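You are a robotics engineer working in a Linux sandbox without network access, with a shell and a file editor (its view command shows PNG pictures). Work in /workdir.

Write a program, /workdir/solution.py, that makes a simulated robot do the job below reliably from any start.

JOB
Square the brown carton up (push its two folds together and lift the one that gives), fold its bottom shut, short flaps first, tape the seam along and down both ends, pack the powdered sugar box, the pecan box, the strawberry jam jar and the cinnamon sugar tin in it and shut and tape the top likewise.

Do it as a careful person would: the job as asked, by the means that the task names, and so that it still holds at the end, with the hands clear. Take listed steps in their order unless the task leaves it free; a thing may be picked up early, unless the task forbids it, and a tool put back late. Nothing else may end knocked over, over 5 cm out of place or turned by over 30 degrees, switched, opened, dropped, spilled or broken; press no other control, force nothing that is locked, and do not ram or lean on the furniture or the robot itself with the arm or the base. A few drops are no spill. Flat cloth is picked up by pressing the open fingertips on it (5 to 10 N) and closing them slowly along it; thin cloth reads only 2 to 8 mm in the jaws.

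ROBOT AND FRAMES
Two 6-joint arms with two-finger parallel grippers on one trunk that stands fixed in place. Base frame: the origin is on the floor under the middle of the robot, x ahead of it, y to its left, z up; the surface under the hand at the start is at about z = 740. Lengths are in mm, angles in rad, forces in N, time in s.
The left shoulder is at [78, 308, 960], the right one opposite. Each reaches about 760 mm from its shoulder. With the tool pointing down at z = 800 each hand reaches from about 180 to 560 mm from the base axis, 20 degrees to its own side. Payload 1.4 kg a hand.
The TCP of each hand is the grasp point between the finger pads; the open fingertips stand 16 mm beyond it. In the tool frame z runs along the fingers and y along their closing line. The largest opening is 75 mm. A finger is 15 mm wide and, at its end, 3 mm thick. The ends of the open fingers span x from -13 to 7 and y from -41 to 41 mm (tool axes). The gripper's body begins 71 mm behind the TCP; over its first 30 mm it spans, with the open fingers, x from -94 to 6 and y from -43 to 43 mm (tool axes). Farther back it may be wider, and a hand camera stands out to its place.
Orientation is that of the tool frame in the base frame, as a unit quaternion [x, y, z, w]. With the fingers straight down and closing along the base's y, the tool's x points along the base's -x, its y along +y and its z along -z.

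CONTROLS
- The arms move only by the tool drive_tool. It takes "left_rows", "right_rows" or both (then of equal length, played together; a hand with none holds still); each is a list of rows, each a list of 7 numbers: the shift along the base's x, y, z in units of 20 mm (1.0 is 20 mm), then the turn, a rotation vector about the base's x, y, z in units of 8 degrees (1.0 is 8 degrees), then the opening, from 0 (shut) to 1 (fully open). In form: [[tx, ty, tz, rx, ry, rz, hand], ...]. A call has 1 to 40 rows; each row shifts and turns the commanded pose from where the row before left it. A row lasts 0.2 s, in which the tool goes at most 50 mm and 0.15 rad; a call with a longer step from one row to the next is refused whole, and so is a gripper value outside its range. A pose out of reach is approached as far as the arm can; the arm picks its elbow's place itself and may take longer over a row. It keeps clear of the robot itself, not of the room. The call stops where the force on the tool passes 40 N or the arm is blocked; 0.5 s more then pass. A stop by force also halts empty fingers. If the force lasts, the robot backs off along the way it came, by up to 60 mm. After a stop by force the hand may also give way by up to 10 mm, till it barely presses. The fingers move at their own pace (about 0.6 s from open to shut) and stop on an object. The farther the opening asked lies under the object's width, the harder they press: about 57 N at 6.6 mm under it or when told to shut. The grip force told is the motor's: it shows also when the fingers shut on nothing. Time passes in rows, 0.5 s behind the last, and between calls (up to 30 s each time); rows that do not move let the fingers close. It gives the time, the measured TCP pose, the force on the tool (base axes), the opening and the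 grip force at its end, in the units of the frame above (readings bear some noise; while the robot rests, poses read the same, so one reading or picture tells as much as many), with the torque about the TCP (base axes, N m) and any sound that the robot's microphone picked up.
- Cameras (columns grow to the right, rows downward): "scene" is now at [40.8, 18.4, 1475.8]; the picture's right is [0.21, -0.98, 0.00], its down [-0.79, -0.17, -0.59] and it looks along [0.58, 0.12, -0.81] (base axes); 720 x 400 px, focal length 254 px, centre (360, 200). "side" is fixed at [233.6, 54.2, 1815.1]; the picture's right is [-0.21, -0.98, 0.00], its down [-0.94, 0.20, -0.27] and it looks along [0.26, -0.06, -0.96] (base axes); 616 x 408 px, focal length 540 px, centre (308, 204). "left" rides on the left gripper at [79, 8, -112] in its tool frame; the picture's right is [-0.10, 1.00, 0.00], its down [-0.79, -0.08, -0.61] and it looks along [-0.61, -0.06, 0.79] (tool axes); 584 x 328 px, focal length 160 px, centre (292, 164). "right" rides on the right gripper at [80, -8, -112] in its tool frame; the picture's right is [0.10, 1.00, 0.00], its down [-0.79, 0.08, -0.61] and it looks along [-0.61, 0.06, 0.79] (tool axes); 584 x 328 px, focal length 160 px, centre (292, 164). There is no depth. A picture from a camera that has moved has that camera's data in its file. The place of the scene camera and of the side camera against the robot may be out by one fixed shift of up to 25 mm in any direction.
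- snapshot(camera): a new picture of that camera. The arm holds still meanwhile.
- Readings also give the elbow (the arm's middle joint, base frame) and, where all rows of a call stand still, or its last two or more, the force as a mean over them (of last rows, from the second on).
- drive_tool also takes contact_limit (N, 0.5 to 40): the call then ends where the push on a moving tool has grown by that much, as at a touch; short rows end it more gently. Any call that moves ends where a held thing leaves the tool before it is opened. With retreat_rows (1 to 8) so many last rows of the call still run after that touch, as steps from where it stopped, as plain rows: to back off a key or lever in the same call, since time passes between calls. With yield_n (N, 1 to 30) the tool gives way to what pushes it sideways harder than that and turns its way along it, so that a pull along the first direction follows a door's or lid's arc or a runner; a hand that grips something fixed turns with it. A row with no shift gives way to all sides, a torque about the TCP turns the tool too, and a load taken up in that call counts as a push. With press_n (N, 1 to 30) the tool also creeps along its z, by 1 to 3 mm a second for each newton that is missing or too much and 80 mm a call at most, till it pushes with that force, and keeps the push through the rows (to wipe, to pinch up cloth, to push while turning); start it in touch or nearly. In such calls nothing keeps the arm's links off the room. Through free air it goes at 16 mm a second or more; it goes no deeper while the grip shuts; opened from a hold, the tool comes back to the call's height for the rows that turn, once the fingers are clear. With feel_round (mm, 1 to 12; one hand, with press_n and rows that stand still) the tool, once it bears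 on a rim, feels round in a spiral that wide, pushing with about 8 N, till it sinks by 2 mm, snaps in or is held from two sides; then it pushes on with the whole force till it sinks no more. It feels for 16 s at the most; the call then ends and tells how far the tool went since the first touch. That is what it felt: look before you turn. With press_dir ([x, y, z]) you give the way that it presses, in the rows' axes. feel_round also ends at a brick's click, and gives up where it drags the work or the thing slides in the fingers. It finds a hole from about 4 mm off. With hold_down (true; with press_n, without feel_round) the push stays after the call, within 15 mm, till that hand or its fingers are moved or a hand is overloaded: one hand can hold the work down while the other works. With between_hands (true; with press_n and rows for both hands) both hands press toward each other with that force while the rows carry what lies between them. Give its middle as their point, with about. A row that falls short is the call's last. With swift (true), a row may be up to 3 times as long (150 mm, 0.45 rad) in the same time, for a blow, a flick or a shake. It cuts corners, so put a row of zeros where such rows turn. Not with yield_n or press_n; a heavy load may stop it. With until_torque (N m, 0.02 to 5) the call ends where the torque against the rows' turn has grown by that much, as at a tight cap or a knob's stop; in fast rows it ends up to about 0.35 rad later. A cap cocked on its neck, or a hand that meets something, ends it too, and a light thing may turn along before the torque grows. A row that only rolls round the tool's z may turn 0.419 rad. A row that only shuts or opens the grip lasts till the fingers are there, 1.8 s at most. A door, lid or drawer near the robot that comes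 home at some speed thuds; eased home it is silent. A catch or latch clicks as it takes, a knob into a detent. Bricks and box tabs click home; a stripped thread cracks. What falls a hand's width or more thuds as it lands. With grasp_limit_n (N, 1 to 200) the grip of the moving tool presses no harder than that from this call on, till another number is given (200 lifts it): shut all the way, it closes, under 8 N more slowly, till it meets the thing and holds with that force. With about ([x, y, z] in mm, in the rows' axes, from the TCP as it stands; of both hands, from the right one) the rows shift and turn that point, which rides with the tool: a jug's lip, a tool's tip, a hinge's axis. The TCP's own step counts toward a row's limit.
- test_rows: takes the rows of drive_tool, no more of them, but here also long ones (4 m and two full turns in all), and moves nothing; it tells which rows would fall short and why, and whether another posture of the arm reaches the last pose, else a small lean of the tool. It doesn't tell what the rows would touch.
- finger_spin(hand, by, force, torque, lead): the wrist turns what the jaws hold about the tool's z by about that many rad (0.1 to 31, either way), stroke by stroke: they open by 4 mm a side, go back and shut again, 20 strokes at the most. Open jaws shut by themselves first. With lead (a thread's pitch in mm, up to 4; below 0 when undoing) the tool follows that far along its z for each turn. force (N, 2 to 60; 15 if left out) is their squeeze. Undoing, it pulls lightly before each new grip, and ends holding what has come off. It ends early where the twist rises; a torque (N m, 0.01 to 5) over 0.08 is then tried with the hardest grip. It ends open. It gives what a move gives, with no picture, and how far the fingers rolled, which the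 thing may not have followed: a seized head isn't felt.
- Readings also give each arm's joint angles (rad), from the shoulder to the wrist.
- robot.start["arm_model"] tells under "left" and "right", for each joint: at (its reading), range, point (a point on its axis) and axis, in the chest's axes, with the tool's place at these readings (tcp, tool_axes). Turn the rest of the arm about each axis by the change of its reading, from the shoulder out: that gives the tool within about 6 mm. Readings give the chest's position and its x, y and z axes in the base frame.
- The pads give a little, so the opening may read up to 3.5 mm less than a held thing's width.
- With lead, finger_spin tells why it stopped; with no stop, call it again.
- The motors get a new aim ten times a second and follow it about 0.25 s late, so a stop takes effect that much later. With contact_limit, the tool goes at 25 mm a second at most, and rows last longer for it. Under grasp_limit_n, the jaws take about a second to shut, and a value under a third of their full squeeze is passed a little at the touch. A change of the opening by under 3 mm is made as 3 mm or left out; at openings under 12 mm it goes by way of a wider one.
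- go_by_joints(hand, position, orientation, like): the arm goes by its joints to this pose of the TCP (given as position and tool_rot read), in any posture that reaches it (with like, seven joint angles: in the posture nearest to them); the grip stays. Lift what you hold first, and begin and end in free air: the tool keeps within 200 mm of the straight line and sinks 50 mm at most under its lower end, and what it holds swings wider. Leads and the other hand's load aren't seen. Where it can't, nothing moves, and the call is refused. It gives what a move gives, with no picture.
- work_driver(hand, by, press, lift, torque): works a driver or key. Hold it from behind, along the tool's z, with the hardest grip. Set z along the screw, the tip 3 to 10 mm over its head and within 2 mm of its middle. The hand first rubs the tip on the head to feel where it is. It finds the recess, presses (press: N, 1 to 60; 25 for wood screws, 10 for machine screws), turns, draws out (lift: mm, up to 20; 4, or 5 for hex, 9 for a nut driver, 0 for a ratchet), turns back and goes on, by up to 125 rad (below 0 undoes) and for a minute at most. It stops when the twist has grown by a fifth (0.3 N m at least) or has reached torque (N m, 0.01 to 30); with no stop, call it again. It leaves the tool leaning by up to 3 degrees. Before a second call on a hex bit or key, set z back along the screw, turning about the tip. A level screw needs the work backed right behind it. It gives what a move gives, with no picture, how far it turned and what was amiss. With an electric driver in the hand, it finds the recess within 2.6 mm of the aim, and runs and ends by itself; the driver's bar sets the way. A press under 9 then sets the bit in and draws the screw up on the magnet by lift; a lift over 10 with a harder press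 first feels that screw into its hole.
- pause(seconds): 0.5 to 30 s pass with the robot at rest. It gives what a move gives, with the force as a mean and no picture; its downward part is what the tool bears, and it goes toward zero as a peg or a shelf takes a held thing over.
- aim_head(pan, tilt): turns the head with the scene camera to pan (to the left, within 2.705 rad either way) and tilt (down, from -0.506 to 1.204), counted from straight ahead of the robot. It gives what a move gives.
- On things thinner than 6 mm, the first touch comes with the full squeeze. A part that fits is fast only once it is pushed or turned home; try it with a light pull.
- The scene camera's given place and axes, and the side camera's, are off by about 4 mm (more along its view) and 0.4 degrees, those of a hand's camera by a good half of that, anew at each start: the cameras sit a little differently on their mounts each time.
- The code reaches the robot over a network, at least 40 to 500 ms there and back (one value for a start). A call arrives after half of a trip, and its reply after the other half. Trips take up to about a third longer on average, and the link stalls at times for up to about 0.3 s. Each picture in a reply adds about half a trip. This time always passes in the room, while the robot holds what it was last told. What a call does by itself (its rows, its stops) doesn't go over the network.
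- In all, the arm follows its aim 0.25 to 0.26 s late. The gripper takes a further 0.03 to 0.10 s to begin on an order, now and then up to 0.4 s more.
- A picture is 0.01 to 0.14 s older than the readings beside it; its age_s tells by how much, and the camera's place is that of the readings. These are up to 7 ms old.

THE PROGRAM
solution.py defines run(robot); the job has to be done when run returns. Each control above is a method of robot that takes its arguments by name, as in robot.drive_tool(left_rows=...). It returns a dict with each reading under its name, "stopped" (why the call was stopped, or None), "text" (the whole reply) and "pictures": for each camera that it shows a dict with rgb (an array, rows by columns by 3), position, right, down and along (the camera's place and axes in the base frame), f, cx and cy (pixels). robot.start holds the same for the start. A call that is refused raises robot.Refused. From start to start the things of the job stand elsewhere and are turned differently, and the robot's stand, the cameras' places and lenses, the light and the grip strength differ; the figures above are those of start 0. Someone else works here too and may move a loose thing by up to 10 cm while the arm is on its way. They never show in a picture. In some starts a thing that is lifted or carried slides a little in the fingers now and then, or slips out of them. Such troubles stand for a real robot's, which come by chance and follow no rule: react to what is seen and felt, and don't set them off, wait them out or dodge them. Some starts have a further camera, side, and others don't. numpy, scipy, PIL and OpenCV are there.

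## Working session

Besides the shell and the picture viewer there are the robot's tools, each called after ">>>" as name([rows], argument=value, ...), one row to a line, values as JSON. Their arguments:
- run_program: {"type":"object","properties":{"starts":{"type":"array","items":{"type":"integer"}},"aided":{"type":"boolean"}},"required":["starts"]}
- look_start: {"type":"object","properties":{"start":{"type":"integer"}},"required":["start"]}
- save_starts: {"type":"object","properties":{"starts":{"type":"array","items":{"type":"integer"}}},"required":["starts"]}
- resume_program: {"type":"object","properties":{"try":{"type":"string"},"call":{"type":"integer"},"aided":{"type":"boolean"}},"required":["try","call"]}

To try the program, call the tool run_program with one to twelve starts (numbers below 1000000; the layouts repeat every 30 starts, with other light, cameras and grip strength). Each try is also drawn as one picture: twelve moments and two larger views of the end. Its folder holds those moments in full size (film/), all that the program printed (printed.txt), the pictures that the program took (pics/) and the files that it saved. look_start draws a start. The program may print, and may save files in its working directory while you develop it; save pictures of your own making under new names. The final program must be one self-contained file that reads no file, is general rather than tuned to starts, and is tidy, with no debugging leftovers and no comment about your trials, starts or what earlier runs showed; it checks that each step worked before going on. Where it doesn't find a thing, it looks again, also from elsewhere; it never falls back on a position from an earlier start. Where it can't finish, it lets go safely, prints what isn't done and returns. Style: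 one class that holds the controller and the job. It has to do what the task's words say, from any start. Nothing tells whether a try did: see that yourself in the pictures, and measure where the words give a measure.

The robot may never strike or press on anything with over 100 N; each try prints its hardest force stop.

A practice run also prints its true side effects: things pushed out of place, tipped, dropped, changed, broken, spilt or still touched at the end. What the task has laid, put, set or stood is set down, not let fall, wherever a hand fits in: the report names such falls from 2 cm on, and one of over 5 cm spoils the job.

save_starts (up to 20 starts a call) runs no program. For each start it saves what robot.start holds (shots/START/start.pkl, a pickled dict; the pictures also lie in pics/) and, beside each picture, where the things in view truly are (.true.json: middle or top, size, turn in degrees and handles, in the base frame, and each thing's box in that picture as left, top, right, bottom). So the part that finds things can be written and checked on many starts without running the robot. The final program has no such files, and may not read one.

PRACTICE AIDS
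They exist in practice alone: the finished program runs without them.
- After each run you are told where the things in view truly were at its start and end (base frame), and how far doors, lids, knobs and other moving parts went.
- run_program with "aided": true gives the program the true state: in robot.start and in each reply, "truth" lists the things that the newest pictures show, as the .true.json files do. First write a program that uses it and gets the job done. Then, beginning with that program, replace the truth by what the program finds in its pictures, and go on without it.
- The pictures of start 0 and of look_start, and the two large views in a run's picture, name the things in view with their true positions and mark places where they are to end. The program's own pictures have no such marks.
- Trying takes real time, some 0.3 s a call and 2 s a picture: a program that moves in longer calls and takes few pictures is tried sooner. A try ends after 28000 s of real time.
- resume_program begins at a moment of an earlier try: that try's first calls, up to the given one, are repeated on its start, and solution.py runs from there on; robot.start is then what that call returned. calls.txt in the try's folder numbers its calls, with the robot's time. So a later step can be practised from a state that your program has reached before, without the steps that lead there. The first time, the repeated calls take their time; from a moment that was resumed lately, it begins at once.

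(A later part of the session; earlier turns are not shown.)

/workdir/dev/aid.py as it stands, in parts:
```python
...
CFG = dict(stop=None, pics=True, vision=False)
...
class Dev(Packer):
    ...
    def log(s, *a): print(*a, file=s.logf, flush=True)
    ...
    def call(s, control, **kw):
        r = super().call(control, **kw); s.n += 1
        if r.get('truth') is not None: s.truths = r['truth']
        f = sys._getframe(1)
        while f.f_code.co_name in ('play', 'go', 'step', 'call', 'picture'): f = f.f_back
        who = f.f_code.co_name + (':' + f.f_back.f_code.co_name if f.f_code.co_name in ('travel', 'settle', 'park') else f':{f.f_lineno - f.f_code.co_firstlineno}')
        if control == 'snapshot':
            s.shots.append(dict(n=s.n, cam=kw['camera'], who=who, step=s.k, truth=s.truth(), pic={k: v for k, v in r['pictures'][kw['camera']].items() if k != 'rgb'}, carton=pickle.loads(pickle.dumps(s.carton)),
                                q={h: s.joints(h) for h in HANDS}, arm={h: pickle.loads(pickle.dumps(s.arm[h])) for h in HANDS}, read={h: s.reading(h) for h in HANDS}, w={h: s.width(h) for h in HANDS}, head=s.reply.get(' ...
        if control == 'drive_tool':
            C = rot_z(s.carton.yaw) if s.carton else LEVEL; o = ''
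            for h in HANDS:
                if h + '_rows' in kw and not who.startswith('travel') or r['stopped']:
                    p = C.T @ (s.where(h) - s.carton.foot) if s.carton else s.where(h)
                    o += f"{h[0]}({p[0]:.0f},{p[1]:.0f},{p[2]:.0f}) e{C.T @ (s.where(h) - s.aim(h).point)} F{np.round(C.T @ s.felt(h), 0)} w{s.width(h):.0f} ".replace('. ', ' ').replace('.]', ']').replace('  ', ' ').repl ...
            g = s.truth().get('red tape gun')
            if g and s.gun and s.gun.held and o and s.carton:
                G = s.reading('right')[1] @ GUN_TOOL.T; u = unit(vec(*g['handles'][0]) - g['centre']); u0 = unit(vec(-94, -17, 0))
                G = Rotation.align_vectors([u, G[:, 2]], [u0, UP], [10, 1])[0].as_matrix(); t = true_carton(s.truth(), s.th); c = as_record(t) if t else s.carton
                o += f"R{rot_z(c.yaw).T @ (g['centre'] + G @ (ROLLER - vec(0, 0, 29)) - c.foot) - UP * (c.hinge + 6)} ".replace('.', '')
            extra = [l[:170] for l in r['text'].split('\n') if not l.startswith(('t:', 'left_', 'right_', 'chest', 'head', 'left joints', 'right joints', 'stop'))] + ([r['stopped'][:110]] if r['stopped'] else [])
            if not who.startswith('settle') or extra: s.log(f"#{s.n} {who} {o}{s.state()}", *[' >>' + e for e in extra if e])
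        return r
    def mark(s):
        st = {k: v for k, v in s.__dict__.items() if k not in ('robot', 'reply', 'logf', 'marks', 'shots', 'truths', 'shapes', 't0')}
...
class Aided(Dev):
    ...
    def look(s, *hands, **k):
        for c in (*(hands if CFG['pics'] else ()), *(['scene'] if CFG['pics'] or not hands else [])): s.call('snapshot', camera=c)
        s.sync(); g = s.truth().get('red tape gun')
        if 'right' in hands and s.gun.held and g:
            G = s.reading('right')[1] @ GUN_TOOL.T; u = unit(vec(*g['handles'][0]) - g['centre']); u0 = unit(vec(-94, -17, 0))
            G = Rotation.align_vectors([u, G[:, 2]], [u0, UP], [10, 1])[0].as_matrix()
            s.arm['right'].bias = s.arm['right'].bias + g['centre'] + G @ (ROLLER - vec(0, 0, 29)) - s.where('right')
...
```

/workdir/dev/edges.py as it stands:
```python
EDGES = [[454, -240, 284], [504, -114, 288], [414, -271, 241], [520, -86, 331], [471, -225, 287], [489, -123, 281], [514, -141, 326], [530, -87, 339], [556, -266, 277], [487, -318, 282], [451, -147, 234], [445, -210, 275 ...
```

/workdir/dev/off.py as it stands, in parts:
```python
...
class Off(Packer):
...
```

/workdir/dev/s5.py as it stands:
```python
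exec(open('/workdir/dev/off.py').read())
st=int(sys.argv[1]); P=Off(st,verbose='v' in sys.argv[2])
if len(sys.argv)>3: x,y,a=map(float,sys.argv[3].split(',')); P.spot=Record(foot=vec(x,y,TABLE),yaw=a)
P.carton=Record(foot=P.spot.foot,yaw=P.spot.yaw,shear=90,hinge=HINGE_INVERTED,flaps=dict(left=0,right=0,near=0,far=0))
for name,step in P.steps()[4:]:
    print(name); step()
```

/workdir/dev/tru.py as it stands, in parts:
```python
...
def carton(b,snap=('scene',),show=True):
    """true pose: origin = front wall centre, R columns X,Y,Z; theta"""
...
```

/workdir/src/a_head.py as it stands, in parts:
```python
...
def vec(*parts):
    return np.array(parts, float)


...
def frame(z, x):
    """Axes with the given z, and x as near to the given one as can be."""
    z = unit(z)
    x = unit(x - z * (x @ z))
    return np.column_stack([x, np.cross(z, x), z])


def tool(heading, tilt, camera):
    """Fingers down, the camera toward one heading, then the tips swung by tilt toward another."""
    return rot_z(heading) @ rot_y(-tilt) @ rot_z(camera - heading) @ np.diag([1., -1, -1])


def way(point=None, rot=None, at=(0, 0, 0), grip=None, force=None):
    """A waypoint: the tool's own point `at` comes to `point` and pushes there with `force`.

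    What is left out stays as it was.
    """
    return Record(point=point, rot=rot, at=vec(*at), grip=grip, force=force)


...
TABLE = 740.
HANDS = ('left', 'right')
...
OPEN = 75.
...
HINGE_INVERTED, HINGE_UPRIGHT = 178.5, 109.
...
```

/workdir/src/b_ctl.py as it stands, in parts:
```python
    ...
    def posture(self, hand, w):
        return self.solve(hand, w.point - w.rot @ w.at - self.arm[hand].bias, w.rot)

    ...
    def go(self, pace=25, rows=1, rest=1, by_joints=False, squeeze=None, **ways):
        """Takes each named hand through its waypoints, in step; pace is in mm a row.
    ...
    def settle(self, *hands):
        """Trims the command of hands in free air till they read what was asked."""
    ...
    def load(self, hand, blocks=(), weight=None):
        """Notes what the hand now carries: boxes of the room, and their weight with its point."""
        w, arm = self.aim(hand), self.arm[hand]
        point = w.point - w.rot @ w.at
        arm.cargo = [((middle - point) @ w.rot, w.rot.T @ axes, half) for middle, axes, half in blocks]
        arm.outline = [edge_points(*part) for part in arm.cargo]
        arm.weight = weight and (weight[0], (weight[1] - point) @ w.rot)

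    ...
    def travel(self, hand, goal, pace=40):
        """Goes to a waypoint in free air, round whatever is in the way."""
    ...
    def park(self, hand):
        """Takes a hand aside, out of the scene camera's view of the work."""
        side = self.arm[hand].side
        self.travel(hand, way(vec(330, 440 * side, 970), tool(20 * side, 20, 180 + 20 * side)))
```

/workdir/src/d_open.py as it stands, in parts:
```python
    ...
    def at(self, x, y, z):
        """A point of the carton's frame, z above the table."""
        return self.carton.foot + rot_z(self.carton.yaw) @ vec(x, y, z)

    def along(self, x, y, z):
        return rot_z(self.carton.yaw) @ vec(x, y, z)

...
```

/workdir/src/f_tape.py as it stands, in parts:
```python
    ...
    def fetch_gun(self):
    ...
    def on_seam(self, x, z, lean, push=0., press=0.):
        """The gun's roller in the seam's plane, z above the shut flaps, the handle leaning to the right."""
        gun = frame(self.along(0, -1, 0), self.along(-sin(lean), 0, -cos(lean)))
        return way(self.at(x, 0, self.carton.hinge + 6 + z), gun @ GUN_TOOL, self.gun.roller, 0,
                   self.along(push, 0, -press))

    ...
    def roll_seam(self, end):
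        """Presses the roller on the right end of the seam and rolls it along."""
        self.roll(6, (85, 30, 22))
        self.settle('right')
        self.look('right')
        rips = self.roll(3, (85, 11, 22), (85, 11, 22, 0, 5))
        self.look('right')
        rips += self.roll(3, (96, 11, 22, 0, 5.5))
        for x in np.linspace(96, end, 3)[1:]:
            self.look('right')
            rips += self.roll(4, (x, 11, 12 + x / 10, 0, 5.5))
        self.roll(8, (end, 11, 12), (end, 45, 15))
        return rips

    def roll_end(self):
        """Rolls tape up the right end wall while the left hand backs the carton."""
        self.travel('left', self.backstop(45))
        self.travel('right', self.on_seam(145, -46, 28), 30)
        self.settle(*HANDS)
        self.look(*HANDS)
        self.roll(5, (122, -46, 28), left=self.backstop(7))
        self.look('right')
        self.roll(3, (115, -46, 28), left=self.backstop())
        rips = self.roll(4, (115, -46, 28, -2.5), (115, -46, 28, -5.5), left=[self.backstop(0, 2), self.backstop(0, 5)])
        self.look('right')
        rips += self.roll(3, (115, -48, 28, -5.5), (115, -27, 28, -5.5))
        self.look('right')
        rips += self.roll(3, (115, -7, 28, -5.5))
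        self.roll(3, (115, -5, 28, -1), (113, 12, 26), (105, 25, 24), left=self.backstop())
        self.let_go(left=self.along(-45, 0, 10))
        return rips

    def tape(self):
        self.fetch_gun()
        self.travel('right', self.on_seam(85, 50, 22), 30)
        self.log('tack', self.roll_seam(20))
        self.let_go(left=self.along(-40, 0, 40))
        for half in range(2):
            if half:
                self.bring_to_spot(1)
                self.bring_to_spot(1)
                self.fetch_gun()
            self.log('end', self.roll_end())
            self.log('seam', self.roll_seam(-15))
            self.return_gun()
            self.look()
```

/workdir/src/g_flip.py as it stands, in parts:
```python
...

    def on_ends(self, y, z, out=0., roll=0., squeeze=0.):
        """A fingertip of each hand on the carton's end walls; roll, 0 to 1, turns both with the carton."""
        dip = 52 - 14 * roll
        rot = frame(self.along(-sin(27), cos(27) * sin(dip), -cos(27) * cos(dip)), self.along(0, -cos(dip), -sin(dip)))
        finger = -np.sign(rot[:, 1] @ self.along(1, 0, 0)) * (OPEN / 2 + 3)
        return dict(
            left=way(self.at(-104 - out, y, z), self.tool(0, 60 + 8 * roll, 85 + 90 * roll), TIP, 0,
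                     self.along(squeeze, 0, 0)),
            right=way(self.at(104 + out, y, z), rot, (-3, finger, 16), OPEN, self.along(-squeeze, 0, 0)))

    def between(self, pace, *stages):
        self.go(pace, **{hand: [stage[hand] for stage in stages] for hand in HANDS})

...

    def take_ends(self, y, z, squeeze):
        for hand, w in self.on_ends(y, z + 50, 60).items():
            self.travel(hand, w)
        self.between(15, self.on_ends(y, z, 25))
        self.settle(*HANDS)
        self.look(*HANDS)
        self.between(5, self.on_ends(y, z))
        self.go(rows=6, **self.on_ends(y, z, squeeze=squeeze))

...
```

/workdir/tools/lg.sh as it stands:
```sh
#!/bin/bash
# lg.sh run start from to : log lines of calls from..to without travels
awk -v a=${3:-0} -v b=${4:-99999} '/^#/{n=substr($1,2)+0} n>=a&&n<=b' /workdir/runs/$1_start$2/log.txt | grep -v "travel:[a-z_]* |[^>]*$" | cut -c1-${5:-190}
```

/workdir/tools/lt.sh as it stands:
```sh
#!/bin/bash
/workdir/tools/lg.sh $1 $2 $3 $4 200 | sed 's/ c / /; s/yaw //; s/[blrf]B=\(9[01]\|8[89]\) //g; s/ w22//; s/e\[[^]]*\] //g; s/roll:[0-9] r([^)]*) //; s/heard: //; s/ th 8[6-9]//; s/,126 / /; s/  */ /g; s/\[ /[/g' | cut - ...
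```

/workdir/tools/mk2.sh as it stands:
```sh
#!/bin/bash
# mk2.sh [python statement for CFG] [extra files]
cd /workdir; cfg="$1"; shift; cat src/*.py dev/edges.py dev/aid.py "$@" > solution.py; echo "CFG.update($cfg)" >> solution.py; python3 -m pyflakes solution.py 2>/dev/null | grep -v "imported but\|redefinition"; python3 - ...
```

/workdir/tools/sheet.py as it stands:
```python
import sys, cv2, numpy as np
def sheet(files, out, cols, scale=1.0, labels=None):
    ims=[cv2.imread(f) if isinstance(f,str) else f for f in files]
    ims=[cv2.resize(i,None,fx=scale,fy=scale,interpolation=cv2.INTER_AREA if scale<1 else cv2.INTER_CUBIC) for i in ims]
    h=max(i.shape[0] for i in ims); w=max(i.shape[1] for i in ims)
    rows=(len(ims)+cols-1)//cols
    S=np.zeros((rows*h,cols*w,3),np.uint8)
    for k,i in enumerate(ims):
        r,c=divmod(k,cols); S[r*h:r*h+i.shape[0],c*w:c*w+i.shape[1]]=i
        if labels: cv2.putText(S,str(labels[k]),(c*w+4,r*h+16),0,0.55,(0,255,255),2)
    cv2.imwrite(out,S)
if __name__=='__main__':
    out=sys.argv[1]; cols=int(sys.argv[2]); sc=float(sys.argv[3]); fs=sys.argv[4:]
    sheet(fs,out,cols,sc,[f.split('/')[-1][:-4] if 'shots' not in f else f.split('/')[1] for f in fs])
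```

```bash
cd /workdir; tools/lg.sh 084 0 153 170 330; python3 - <<'E'
import pickle,numpy as np
np.set_printoptions(precision=0,suppress=True,linewidth=200)
for s in pickle.load(open('/workdir/runs/084_start0/shots.pkl','rb')):
    if 20<s['n']<55 and s['cam']=='right' or 145<s['n']<172 and s['cam']=='right': print(s['n'],s['q']['right'],s['arm']['right'].q,s['arm']['right'].bias)
E
ls runs/084_start0/pics | sed -n 1,60p | tr '\n' ' '
```

```text
#153 roll:3 l(-106,-1,157) e[-2 -1 0] F[2 0 -1] w0 r(116,1,140) e[1 1 1] F[0 0 -1] w22 R[114   2 -44] | c 444,-256,126 yaw -57 th 87 bB=90 fB=90 lB=90 rB=90 bT=2 fT=2
#154 roll:3 l(-103,-1,162) e[1 -1 5] F[7 0 -2] w0 r(107,-1,137) e[-8 -1 -1] F[-5 0 0] w22 R[114  -2 -49] | c 439,-257,127 yaw -54 th 87 bB=90 fB=90 lB=90 rB=90  >>heard: rip
#157 roll:3 r(114,-1,160) e[-1 -1 2] F[-6 1 -1] w22 R[113  -3 -23] | c 438,-259,128 yaw -53 th 87 bB=90 fB=90 lB=90 rB=90  >>heard: rip
#160 roll:3 r(113,-8,160) e[7 -4 -12] F[-8 0 -2] w22 R[113  -3 -26] | c 437,-260,128 yaw -53 th 87 bB=90 fB=90 lB=90 rB=90
#161 roll:3 l(-112,1,149) e[-8 1 -7] F[3 0 -1] w0 r(110,-8,181) e[11 -5 -24] F[-2 1 -2] w22 R[112  -9  -5] | c 432,-252,127 yaw -51 th 87 bB=90 fB=90 lB=90 rB=90
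#162 let_go:4 l(-157,2,161) e[0 1 2] F[1 0 0] w0 R[111 -11   0] | c 422,-240,126 yaw -51 th 87 bB=90 fB=90 lB=90 rB=90
end 2
#163 roll:3 r(94,3,222) e[9 3 7] F[2 7 -2] w22 R[113   2  37] | c 422,-240,126 yaw -51 th 87 bB=90 fB=90 lB=90 rB=90
#165 settle:roll_seam l(-157,2,160) e[-1 1 1] F[0 0 0] w0 r(82,-8,214) e[-2 -8 -1] F[4 8 2] w22 R[100 -10  30] | c 422,-240,126 yaw -51 th 87 bB=90 fB=90 lB=90 rB=90  >>stopped in row 3 (right hand): the arm was blocked; the commanded pose is now the measured one
#166 settle:roll_seam r(83,-9,213) e[1 0 -1] F[-3 1 -6] w22 R[100 -10  30] | c 422,-240,126 yaw -51 th 87 bB=90 fB=90 lB=90 rB=90  >>right hand out of reach, approached as far as the arm can: row 1 (row 1: joint 3, 4 at its end (1 is at the shoulder); short by 20.0 mm and 0.14 rad)
#169 roll:3 r(98,-9,217) e[13 -9 22] F[1 15 -15] w22 R[ 99 -10  31] | c 422,-240,126 yaw -51 th 87 bB=90 fB=90 lB=90 rB=90  >>right hand out of reach, approached as far as the arm can: row 1 (row 1: joint 3, 4 at its end (1 is at the shoulder); short by 11.0 mm and 0.035 rad)
148 [-34.  65.  18.  71.  67. -27.] [-34.  64.  14.  70.  67. -26.] [-3. -2.  1.]
151 [-33.  49.  43.  53.  67. -23.] [-33.  49.  43.  54.  66. -24.] [-1. -2. -2.]
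155 [-32.  46.  50.  50.  67. -22.] [-32.  45.  50.  50.  66. -22.] [-0. -4. -1.]
158 [-31.  52.  33.  64.  67. -26.] [-31.  51.  33.  64.  67. -27.] [ 3. -8. -2.]
167 [-28.  57.   1.  89.  63. -30.] [-28.  57.   1.  89.  63. -30.] [ 3. -8. -1.]
170 [-28.  57.   2.  89.  64. -30.] [-28.  57.   2.  89.  64. -30.] [-1. -2.  1.]
148_scene.json 148_scene.png 153_right.json 153_right.png 160_right.json 160_right.png 161_scene.json 161_scene.png 163_right.json 163_right.png 164_scene.json 164_scene.png 166_right.json 166_right.png 167_scene.json 167_scene.png 169_right.json 169_right.png 170_scene.json 170_scene.png 180_left.json 180_left.png 181_right.json 181_right.png 182_scene.json 182_scene.png 184_right.json 184_right.png 185_scene.json 185_scene.png 188_right.json 188_right.png 189_scene.json 189_scene.png 191_right.json 191_right.png 192_scene.json 192_scene.png 200_right.json 200_right.png 201_scene.json 201_scene.png 203_right.json 203_right.png 204_scene.json 204_scene.png 206_right.json 206_right.png 207_scene.json 207_scene.png 209_right.json 209_right.png 210_scene.json 210_scene.png 219_scene.json 219_scene.png 223_left.json 223_left.png 224_right.json 224_right.png 
```

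```bash
cd /workdir; cat tools/crop.py | head -20; python3 - <<'E'
from PIL import Image
import glob
fs=sorted(glob.glob('/workdir/runs/084_start0/pics/*.png'))
print([f.split('/')[-1][:-4] for f in fs][:40])
E
```

```text
import sys,cv2
sys.path.insert(0,'tools')
from sheet import sheet
# out cols scale file:x0,y0,x1,y1 ...
out=sys.argv[1];cols=int(sys.argv[2]);sc=float(sys.argv[3]);ims=[];lab=[]
for a in sys.argv[4:]:
    f,_,b=a.partition(':'); im=cv2.imread(f)
    if b:
        x0,y0,x1,y1=map(int,b.split(',')); im=im[y0:y1,x0:x1]
    ims.append(im); lab.append(f.split('/')[-1][:-4])
sheet(ims,out,cols,sc,lab)
['148_scene', '153_right', '160_right', '161_scene', '163_right', '164_scene', '166_right', '167_scene', '169_right', '170_scene', '180_left', '181_right', '182_scene', '184_right', '185_scene', '188_right', '189_scene', '191_right', '192_scene', '200_right', '201_scene', '203_right', '204_scene', '206_right', '207_scene', '209_right', '210_scene', '219_scene', '223_left', '224_right', '225_scene', '230_scene', '236_left', '237_right', '238_scene', '243_scene', '248_right', '258_left', '259_right', '260_scene']
```

```bash
cd /workdir; P=runs/084_start0/pics; python3 tools/crop.py view/a.png 2 1.3 $P/180_left.png $P/181_right.png $P/182_scene.png:136,36,720,364 $P/153_right.png
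```

```text
(no output)
```

View /workdir/view/a.png

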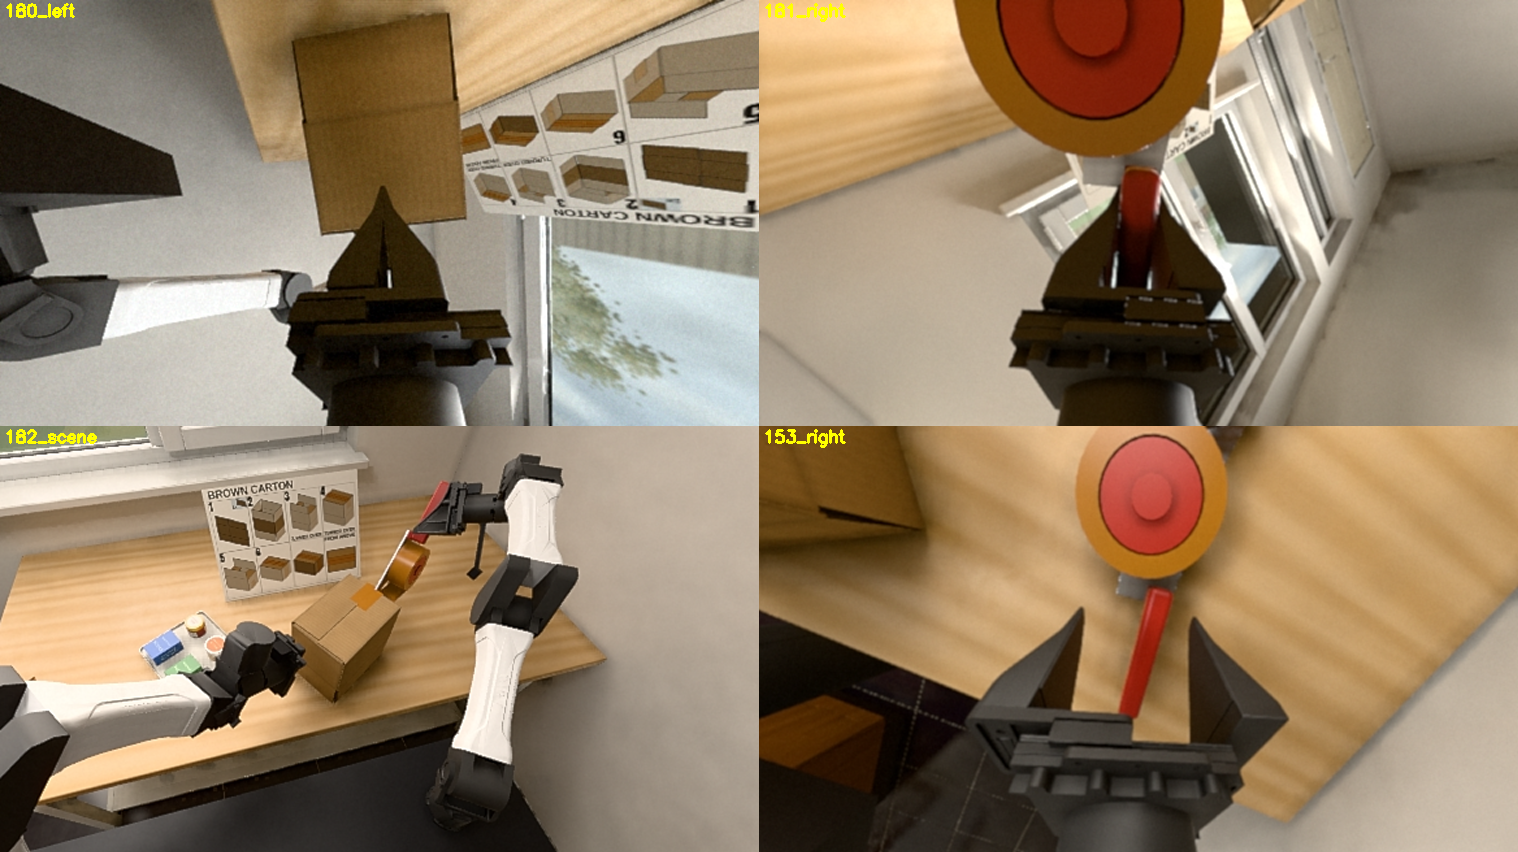

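```bash
cd /workdir; ls runs/079_start0/pics | head -5; P=runs/079_start0/pics; f=$(ls $P/*_right.png | head -1); python3 tools/crop.py view/a.png 2 2.2 $f:130,0,460,230 runs/084_start0/pics/182_scene.png:380,50,560,176;
```

```text
000_left.json
000_left.png
000_right.json
000_right.png
000_scene.json
```

View /workdir/view/a.png

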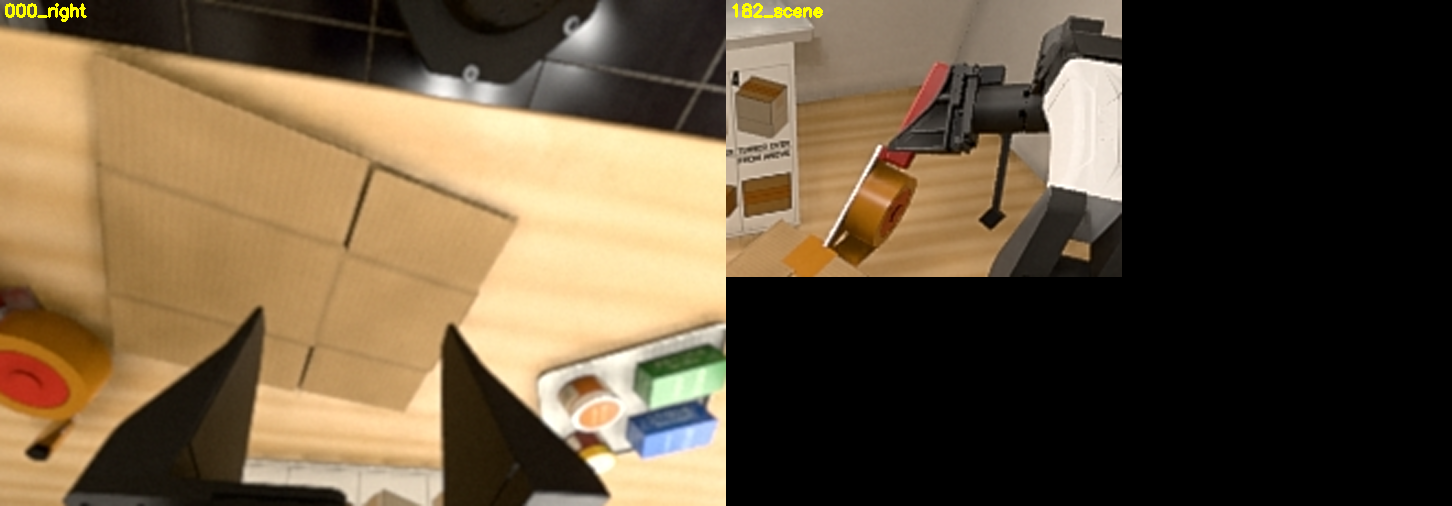

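```bash
cd /workdir; P=runs/079_start0/pics; f=$(ls $P/*_right.png | sed -n 2p); ls $P/*_scene.png | sed -n 1,3p; python3 tools/crop.py view/a.png 2 3 $f:180,20,420,230 $(ls $P/*_scene.png | sed -n 2p):400,130,560,270;
```

```text
runs/079_start0/pics/000_scene.png
runs/079_start0/pics/006_scene.png
runs/079_start0/pics/009_scene.png
```

View /workdir/view/a.png

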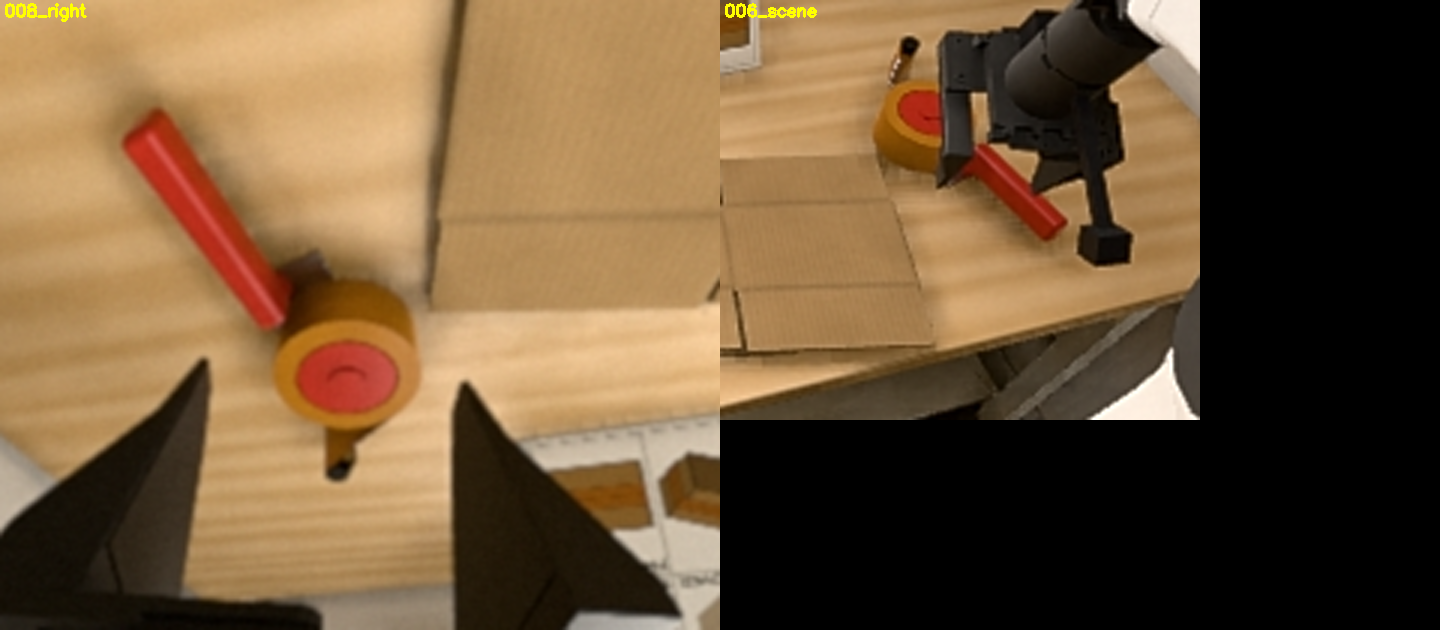

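```bash
cd /workdir; cat > /tmp/a.py <<'E'
exec(open('/workdir/dev/off.py').read())
P=Off(0,verbose=False); P.fetch_gun()
for spot in ((435,-225,-50),(435,-225,-58),(435,-225,-66),(420,-215,-62),(450,-240,-62)):
  for hinge in (HINGE_INVERTED,):
    P.carton=Record(foot=vec(*spot[:2],TABLE),yaw=spot[2],shear=90,hinge=hinge,flaps=dict(left=90,right=90,near=90,far=90))
    o=''
    for x,z,leans in ((140,-46,(8,16,28)),(113,15,(0,8,16,26)),(90,35,(-20,-10,0,10,22))):
      o+=' | '+' '.join(f'{l}:{P.posture("right",P.on_seam(x,z,l))[0][2]:.0f}' for l in leans)
    print(spot,o,P.posture("right",P.on_seam(113,15,8))[0])
E
python3 /tmp/a.py
```

```text
(435, -225, -50)  | 8:70 16:54 28:14 | 0:75 8:62 16:45 26:14 | -20:100 -10:88 0:75 10:60 22:34 [-22.  24.  62.  48.  57. -30.]
(435, -225, -58)  | 8:84 16:73 28:54 | 0:85 8:76 16:66 26:52 | -20:103 -10:94 0:84 10:74 22:60 [-24.  15.  76.  37.  53. -23.]
(435, -225, -66)  | 8:96 16:88 28:75 | 0:93 8:87 16:80 26:72 | -20:106 -10:98 0:91 10:84 22:76 [-25.   7.  87.  30.  47. -17.]
(420, -215, -62)  | 8:95 16:87 28:73 | 0:93 8:86 16:79 26:70 | -20:107 -10:99 0:92 10:84 22:75 [-24.   7.  86.  32.  50. -20.]
(450, -240, -62)  | 8:84 16:73 28:55 | 0:84 8:75 16:66 26:52 | -20:102 -10:93 0:83 10:73 22:61 [-26.  15.  75.  35.  51. -21.]
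```

```bash
cd /workdir; python3 - <<'E'
s=open('src/f_tape.py').read()
s=s.replace("-46, 28","-46, 10").replace("-48, 28","-48, 10").replace("-27, 28","-27, 10").replace("-7, 28","-7, 10").replace("(115, -5, 28, -1), (113, 12, 26), (105, 25, 24)","(115, -5, 10, -1), (113, 12, 8), (105, 25, 5)")
s=s.replace(", 30, 22)",", 30, 5)").replace("11, 22","11, 5").replace("12 + x / 10","5").replace("(end, 11, 12), (end, 45, 15)","(end, 11, 5), (end, 45, 5)").replace("on_seam(85, 50, 22)","on_seam(85, 50, 5)")
open('src/f_tape.py','w').write(s)
s=open('dev/aid.py').read()
s=s.replace("            if not who.startswith('settle') or extra: s.log(","            if r['stopped'] and 'left the tool' not in r['stopped'] or 'out of reach' in r['text']: s.bad = getattr(s, 'bad', 0) + 1\n            if not who.startswith('settle') or extra: s.log(")
s=s.replace("""*[' >>' + e for e in extra if e])
""","""*[' >>' + e for e in extra if e])
            if getattr(s, 'bad', 0) > CFG.get('bad', 3): s.bad = 0; raise RuntimeError('too many stops')
""")
open('dev/aid.py','w').write(s)
E
tools/mk2.sh "stop=8,pics=True"
```

```text
(no output)
```

>>> resume_program(try="079_start0", call=117, aided=true)

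```text
start 0: the program ran to its end; ended at 561 s after 170 calls; force stops 0; side effects: none; picture: runs/085_start0/film.png
truly, at the start (base frame, mm): brown carton middle [454.0, -240.0, 742.0], turned -102.0 degrees; powdered sugar box middle [575.0, 171.0, 762.0], turned -152.0 degrees; brown carton inside top [405.0, -230.0, 813.0], turned -102.0 degrees; pecan box middle [491.0, 125.0, 760.0], turned -152.0 degrees; strawberry jam jar middle [622.0, 85.0, 766.0], turned -152.0 degrees; cinnamon sugar tin middle [538.0, 39.0, 764.0], turned -152.0 degrees; brown carton front bottom flap middle [364.0, -221.0, 742.0], turned to 0.0 degrees (shut 90.0, open 0.0); brown carton left bottom flap middle [374.0, -193.0, 748.0], turned to 0.0 degrees (shut 90.0, open 0.0); brown carton back bottom flap middle [335.0, -358.0, 751.0], turned to 0.0 degrees (shut 90.0, open 0.0); brown carton left wall middle [460.0, -211.0, 748.0], turned to 2.0 degrees (shut 90.0, open 0.0); brown carton back wall middle [424.0, -377.0, 751.0], turned to 178.0 degrees (shut 90.0, open 0.0); brown carton left top flap middle [545.0, -229.0, 748.0], turned to 0.0 degrees (shut 90.0, open 0.0); brown carton front top flap middle [543.0, -260.0, 742.0], turned to 0.0 degrees (shut 90.0, open 0.0); yellow napkin middle [486.0, 499.0, 764.0], its own corners [[453.0, 529.0, 741.0], [474.0, 381.0, 745.0], [515.0, 525.0, 799.0], [494.0, 623.0, 729.0]], 22% lying open; brown carton back top flap middle [514.0, -396.0, 751.0], turned to 0.0 degrees (shut 90.0, open 0.0); red tape gun middle [509.0, -581.0, 769.0], turned 13.0 degrees
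truly, at the end (base frame, mm): brown carton middle [501.0, -175.0, 742.0], turned 126.0 degrees; powdered sugar box middle [575.0, 171.0, 762.0], turned -152.0 degrees; brown carton inside top [541.0, -146.0, 813.0], turned 126.0 degrees; pecan box middle [491.0, 125.0, 760.0], turned -152.0 degrees; strawberry jam jar middle [622.0, 85.0, 766.0], turned -152.0 degrees; cinnamon sugar tin middle [538.0, 39.0, 764.0], turned -152.0 degrees; brown carton back top flap middle [423.0, -224.0, 885.0], turned to 0.6 degrees (shut 90.0, open 0.0); brown carton left top flap middle [488.0, -306.0, 814.0], turned to 0.0 degrees (shut 90.0, open 0.0); yellow napkin middle [486.0, 499.0, 764.0], its own corners [[453.0, 529.0, 741.0], [474.0, 381.0, 745.0], [515.0, 525.0, 799.0], [494.0, 623.0, 729.0]], 22% lying open; red tape gun middle [502.0, -574.0, 769.0], turned 23.0 degrees; brown carton front top flap middle [427.0, -229.0, 742.0], turned to 0.9 degrees (shut 90.0, open 0.0); brown carton back wall middle [497.0, -170.0, 885.0], turned to 92.8 degrees (shut 90.0, open 0.0); brown carton left wall middle [559.0, -255.0, 814.0], turned to 87.2 degrees (shut 90.0, open 0.0); brown carton right top flap middle [369.0, -142.0, 813.0], turned to 1.5 degrees (shut 90.0, open 0.0); brown carton left bottom flap middle [580.0, -195.0, 812.0], turned to 89.7 degrees (shut 90.0, open 0.0); brown carton back bottom flap middle [542.0, -137.0, 850.0], turned to 89.8 degrees (shut 90.0, open 0.0)
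truly, parts that move: brown carton front bottom flap turns from 90 (shut) to 0 (open) degrees: 0 at the start, 0 to 90.3 on the way, 89.9 at the end; brown carton left bottom flap turns from 90 (shut) to 0 (open) degrees: 0 at the start, 0 to 90.1 on the way, 89.7 at the end; brown carton back bottom flap turns from 90 (shut) to 0 (open) degrees: 0 at the start, 0 to 90.3 on the way, 89.8 at the end; brown carton left wall turns from 90 (shut) to 0 (open) degrees: 2 at the start, 2 to 87.3 on the way, 87.2 at the end; brown carton back wall turns from 90 (shut) to 0 (open) degrees: 178 at the start, 92.7 to 178 on the way, 92.8 at the end; brown carton left top flap turns from 90 (shut) to 0 (open) degrees: 0 at the start, 0 to 0 on the way, 0 at the end; brown carton front top flap turns from 90 (shut) to 0 (open) degrees: 0 at the start, 0 to 6.3 on the way, 0.9 at the end; brown carton back top flap turns from 90 (shut) to 0 (open) degrees: 0 at the start, -1.1 to 2 on the way, 0.6 at the end
6@117 7@267 end@287 real 207s | c 499,-173,74 yaw -54 th 87 bB=90 lB=90
```

```bash
cd /workdir; tools/lt.sh 085 0 128 400 | grep -v "^#[0-9]* \(fetch_gun\|return_gun\)" | sed 's/ rB=90//' | head -90
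```

```text
#128 F[0 0 -2] R[82 -2 31] | 440,-259 -57 fT=6
#134 F[0 1 -5] R[85 -1 9] | 440,-259 -57 fT=6 >>rip
#137 F[0 0 -5] R[86 -1 9] | 440,-259 -57 fT=6
#140 F[-1 1 -6] R[72 -3 9] | 440,-259 -57 fT=6 >>rip
#143 F[-1 1 -7] R[30 0 9] | 440,-259 -57 fT=6 >>rip
#144 F[0 0 -1] R[22 3 45] | 440,-259 -57 fT=6
tack 3
#145 let_go:4 l(-101,-8,228) F[0 0 0] w30 R[22 -2 45] | 444,-256 -57 fT=2
#147 travel:roll_end | 444,-256 -57 fT=2 >>snap
#152 roll:3 l(-113,-1,156) F[1 0 -1] w0 r(122,3,140) F[0 1 -2] R[123 2 -45] | 444,-256 -57 bT=2 fT=2
#155 roll:3 l(-106,-0,157) F[2 0 -1] w0 r(115,2,140) F[0 0 -2] R[117 4 -45] | 444,-256 -57 bT=2 fT=2
#156 roll:3 l(-103,-0,162) F[7 0 -1] w0 r(105,0,139) F[-5 0 -1] R[115 2 -45] | 439,-258 -54 >>rip
#159 F[-6 1 -1] R[115 -0 -28] | 435,-261,127 -53 >>rip
#162 F[-6 1 -1] R[109 -0 -6] | 437,-264,135 -53 up [10, -100, 0]
#163 roll:3 l(-107,2,155) F[1 0 0] w0 r(107,2,208) F[0 0 -1] R[102 -2 23] | 434,-258 -50
#164 let_go:4 l(-152,3,167) F[1 0 0] w0 R[102 -2 23] | 434,-258 -50
end 2
#165 F[0 1 -3] R[82 -2 30] | 434,-258 -50
#169 F[0 -1 -4] R[86 4 10] | 434,-258 -50 >>rip
#172 F[0 -1 -4] R[88 3 9] | 434,-258 -50
#175 F[-1 1 -7] R[51 -2 10] | 434,-258 -50 >>rip
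#178 F[0 0 -6] R[-6 -0 9] | 434,-258 -50 >>rip, rip
#179 F[0 0 -1] R[-10 -1 43] | 434,-258 -50
seam 4
#180 travel:return_gun | 434,-258 -50 >>snap
#197 between:1 l(-42,75,158) F[1 0 0] w0 r(-1,-76,148) F[0 0 0] w0 | 438,-255 -50
#198 bring_to_spot:12 l(-43,72,158) F[1 -4 -1] w0 r(0,-72,150) F[-1 4 0] w0 | 440,-255,127 -49
#199 between:1 l(-104,-8,159) F[5 0 -1] w0 r(50,14,149) F[-4 0 -1] w0 | 442,-217,128 -147 up [0, -100, -2]
 lag [-2. 5. 1.] [2. -2. -2.] [array([-2., -1., -0.]), array([1., 1., -1.])]
#200 let_go:4 l(35,-115,170) F[0 -2 1] w0 r(39,111,197) F[0 0 1] w0 | 442,-217 -147
#209 between:1 l(-106,-43,158) F[0 1 0] w0 r(107,-1,148) F[-1 0 -1] w0 | 445,-216 -147
#210 bring_to_spot:12 l(-103,-43,158) F[4 1 0] w0 r(105,-1,149) F[-4 -1 -1] w0 | 445,-215,127 -147
#211 between:1 l(52,-101,161) F[0 7 -2] w0 r(7,111,149) F[0 -5 -1] w0 | 444,-220,128 -56 up [-2, -100, 0]
 lag [-1. 4. 3.] [5. -1. -1.] [array([-2., 0., -0.]), array([-1., -0., -2.])]
#212 let_go:4 l(-145,-37,172) F[-1 0 0] w0 r(145,-36,197) F[0 0 1] w0 | 444,-220 -56
 gun [503. -574. 740.] 22.0 skew 0
#228 roll:3 l(-114,2,155) F[2 0 -1] w0 r(122,1,139) F[0 0 -1] R[123 -1 -46] | 445,-220 -56
#231 roll:3 l(-107,2,154) F[2 0 -1] w0 r(115,-0,138) F[0 0 0] R[115 0 -46] | 445,-220 -56
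#232 roll:3 l(-104,1,159) F[6 0 -1] w0 r(105,-2,139) F[-5 0 -1] R[114 -2 -45] | 441,-219,127 -54 >>rip
#235 F[-6 1 -1] R[113 -4 -25] | 439,-221,127 -53 >>rip
#238 F[-6 1 -1] R[110 -2 -7] | 441,-223,135 -52 up [-9, -100, 0]
#239 roll:3 l(-106,1,156) F[0 0 0] w0 r(105,1,210) F[0 1 -2] R[102 -4 24] | 438,-219 -51
#240 let_go:4 l(-151,3,167) F[0 0 0] w0 R[103 -3 24] | 438,-219 -51
end 2
#241 F[0 0 -1] R[82 -1 28] | 438,-219 -51
#247 F[0 0 -5] R[85 -3 10] | 438,-219 -51 >>rip
#250 F[0 0 -6] R[85 -1 10] | 438,-219 -51
#253 F[-1 1 -7] R[53 -1 9] | 438,-219 -51 >>rip
#256 F[-1 0 -6] R[-7 -1 10] | 438,-219 -51 >>rip, rip
#257 F[0 0 0] R[-15 -1 45] | 438,-219 -51
seam 4
#258 travel:return_gun | 438,-219 -51 >>snap
== 7 turn the carton over (call 267)
#270 between:1 l(-132,-25,85) F[1 0 0] w0 r(130,-26,86) F[0 1 0] w75 | 438,-219 -51
#277 between:1 l(-106,-25,85) F[-1 0 0] w0 r(105,-27,85) F[-1 1 -1] w75 | 438,-219 -51
#278 take_ends:7 l(-103,-25,89) F[3 0 1] w0 r(100,-27,84) F[-5 1 0] w74 | 439,-220 -51
#279 between:1 l(-106,-45,156) F[3 -1 1] w0 r(100,-52,156) F[-4 0 0] w74 | 439,-228,88 -57 up [-3, 23, 97]
#280 between:1 l(-103,-55,162) F[2 0 1] w0 r(99,-56,161) F[-4 0 0] w74 | 435,-233,91 -58 up [-4, 30, 95] rT=6
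#281 between:1 l(-103,-9,130) F[2 0 1] w0 r(100,-13,127) F[-5 1 0] w74 | 474,-196,74 -54 rT=2
#282 between:1 l(-103,26,101) F[4 0 0] w0 r(98,27,103) F[-5 0 -2] w74 | 498,-173,74 -54 rT=2
#283 turn_over:6 l(-106,25,96) F[-1 0 1] w0 r(109,26,102) F[-1 1 -1] w75 | 499,-173,74 -54
#284 between:1 l(-141,-49,123) F[-1 0 1] w0 r(139,-49,124) F[1 0 1] w75 | 499,-173,74 -54
```

```bash
cd /workdir; P=runs/085_start0/pics; ls $P | grep png | sed -n 28,100p | tr '\n' ' '; python3 - <<'E'
import pickle
for s in pickle.load(open('/workdir/runs/085_start0/shots.pkl','rb')):
    if s['n']>185 and (s['cam']=='left' or 'tape' in s['who'] or 'bring' in s['who']): print(s['n'],s['cam'],s['who'],end='; ')
E
```

```text
223_scene.png 228_left.png 229_right.png 230_scene.png 235_scene.png 240_left.png 241_right.png 242_scene.png 247_scene.png 249_right.png 260_left.png 261_right.png 262_scene.png 264_right.png 265_scene.png 268_right.png 269_scene.png 271_right.png 272_scene.png 280_right.png 281_scene.png 283_right.png 284_scene.png 286_right.png 287_scene.png 289_right.png 290_scene.png 303_scene.png 310_left.png 311_right.png 312_scene.png 324_scene.png 194 left look:1; 206 left look:1; 225 left look:1; 274 left look:1; 
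```

```bash
cd /workdir; P=runs/085_start0/pics; python3 tools/crop.py view/a.png 3 1.7 $P/230_scene.png:260,120,500,300 $P/247_scene.png:260,120,500,300 $P/260_left.png:170,0,410,180 $P/303_scene.png:260,120,500,300  $P/310_left.png:170,0,410,180 $P/324_scene.png:260,120,500,300
```

```text
(no output)
```

View /workdir/view/a.png

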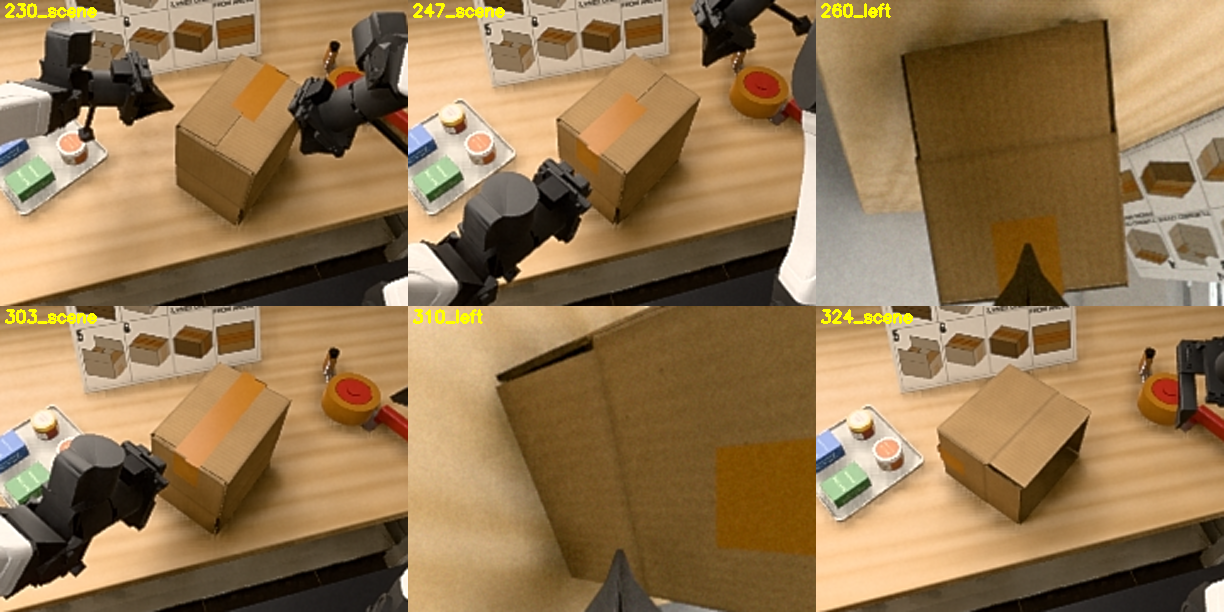

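```bash
cd /workdir
python3 - <<'E'
s=open('src/g_flip.py').read()
i=s.index('    def on_ends('); j=s.index('    def between(')
s=s[:i]+'''    def on_ends(self, y, z, out=0., squeeze=0.):
        """A corner of a fingertip of each hand on the carton's end walls, so that it can swing between them."""
        rot = frame(self.along(-.46, .66, -.6), self.along(.15, -.67, -.74))
        finger = -np.sign(rot[:, 1] @ self.along(1, 0, 0)) * (OPEN / 2 + 3)
        return dict(
            left=way(self.at(-104 - out, y, z), self.tool(8, 56, 90), (-9, 0, 16), 0, self.along(squeeze, 0, 0)),
            right=way(self.at(104 + out, y, z), rot, (-9, finger, 16), OPEN, self.along(-squeeze, 0, 0)))

'''+s[j:]
i=s.index('    def take_ends(')
s=s[:i]+'''    def roll_over(self, grasp, high, rest):
        """Lifts the carton beside its middle, so that it swings a quarter turn, and sets it down."""
        for hand, w in self.on_ends(grasp[0] - 15, grasp[1] + 40, 45).items():
            self.travel(hand, w)
        self.between(15, self.on_ends(*grasp, 25))
        self.settle(*HANDS)
        self.look(*HANDS)
        self.between(5, self.on_ends(*grasp))
        self.go(rows=6, **self.on_ends(*grasp, squeeze=4.5))
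        self.between(6, self.on_ends(rest[0] - 25, high, squeeze=4.5))
        self.between(6, self.on_ends(rest[0] - 20, high - 8, squeeze=4.5))
        self.between(4, self.on_ends(rest[0], rest[1] - 2, squeeze=4.5))
        self.go(rows=4, **self.on_ends(*rest))
        self.between(8, self.on_ends(*rest, 22), self.on_ends(rest[0] - 40, rest[1] + 40, 35))

    def turn_over(self):
        self.roll_over((-40, 90), 160, (-35, 114))
        self.carton = Record(**{**vars(self.carton), 'foot': self.at(0, 2, 0), 'hinge': 0, 'shear': 90, 'flaps': {}})
        self.look()
        self.roll_over((-37, 56), 142, (-18, 94))
        self.carton.hinge, self.carton.flaps = HINGE_UPRIGHT, dict(left=0, right=0, near=0, far=0)
        for hand in HANDS:
            self.park(hand)
        self.look()
'''
open('src/g_flip.py','w').write(s)
s=open('src/f_tape.py').read()
s=s.replace("(115, -7, 10, -5.5)","(115, -12, 10, -5.5)").replace("(115, -5, 10, -1), (113, 12, 8)","(116, -12, 10), (117, 12, 8)")
open('src/f_tape.py','w').write(s)
E
python3 dev/s5.py 0 q | sed -n '/turn the/,/fold the short top/p';  tools/mk2.sh "stop=8,pics=True"
```

```text
turn the carton over
   roll_over:3T n14 l ik 51 room2 2;
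   between:1 n4 l ik 49 room2 5; r ik 23 room9 12;
   between:1 n11 l ik 48 room2 -3; r ik 13 carton 14;
   roll_over:3T n3 l ik 49 room2 4;
   between:1 n11 l ik 45 room2 3; r ik 21 room9 18;
fold the short top flaps
```

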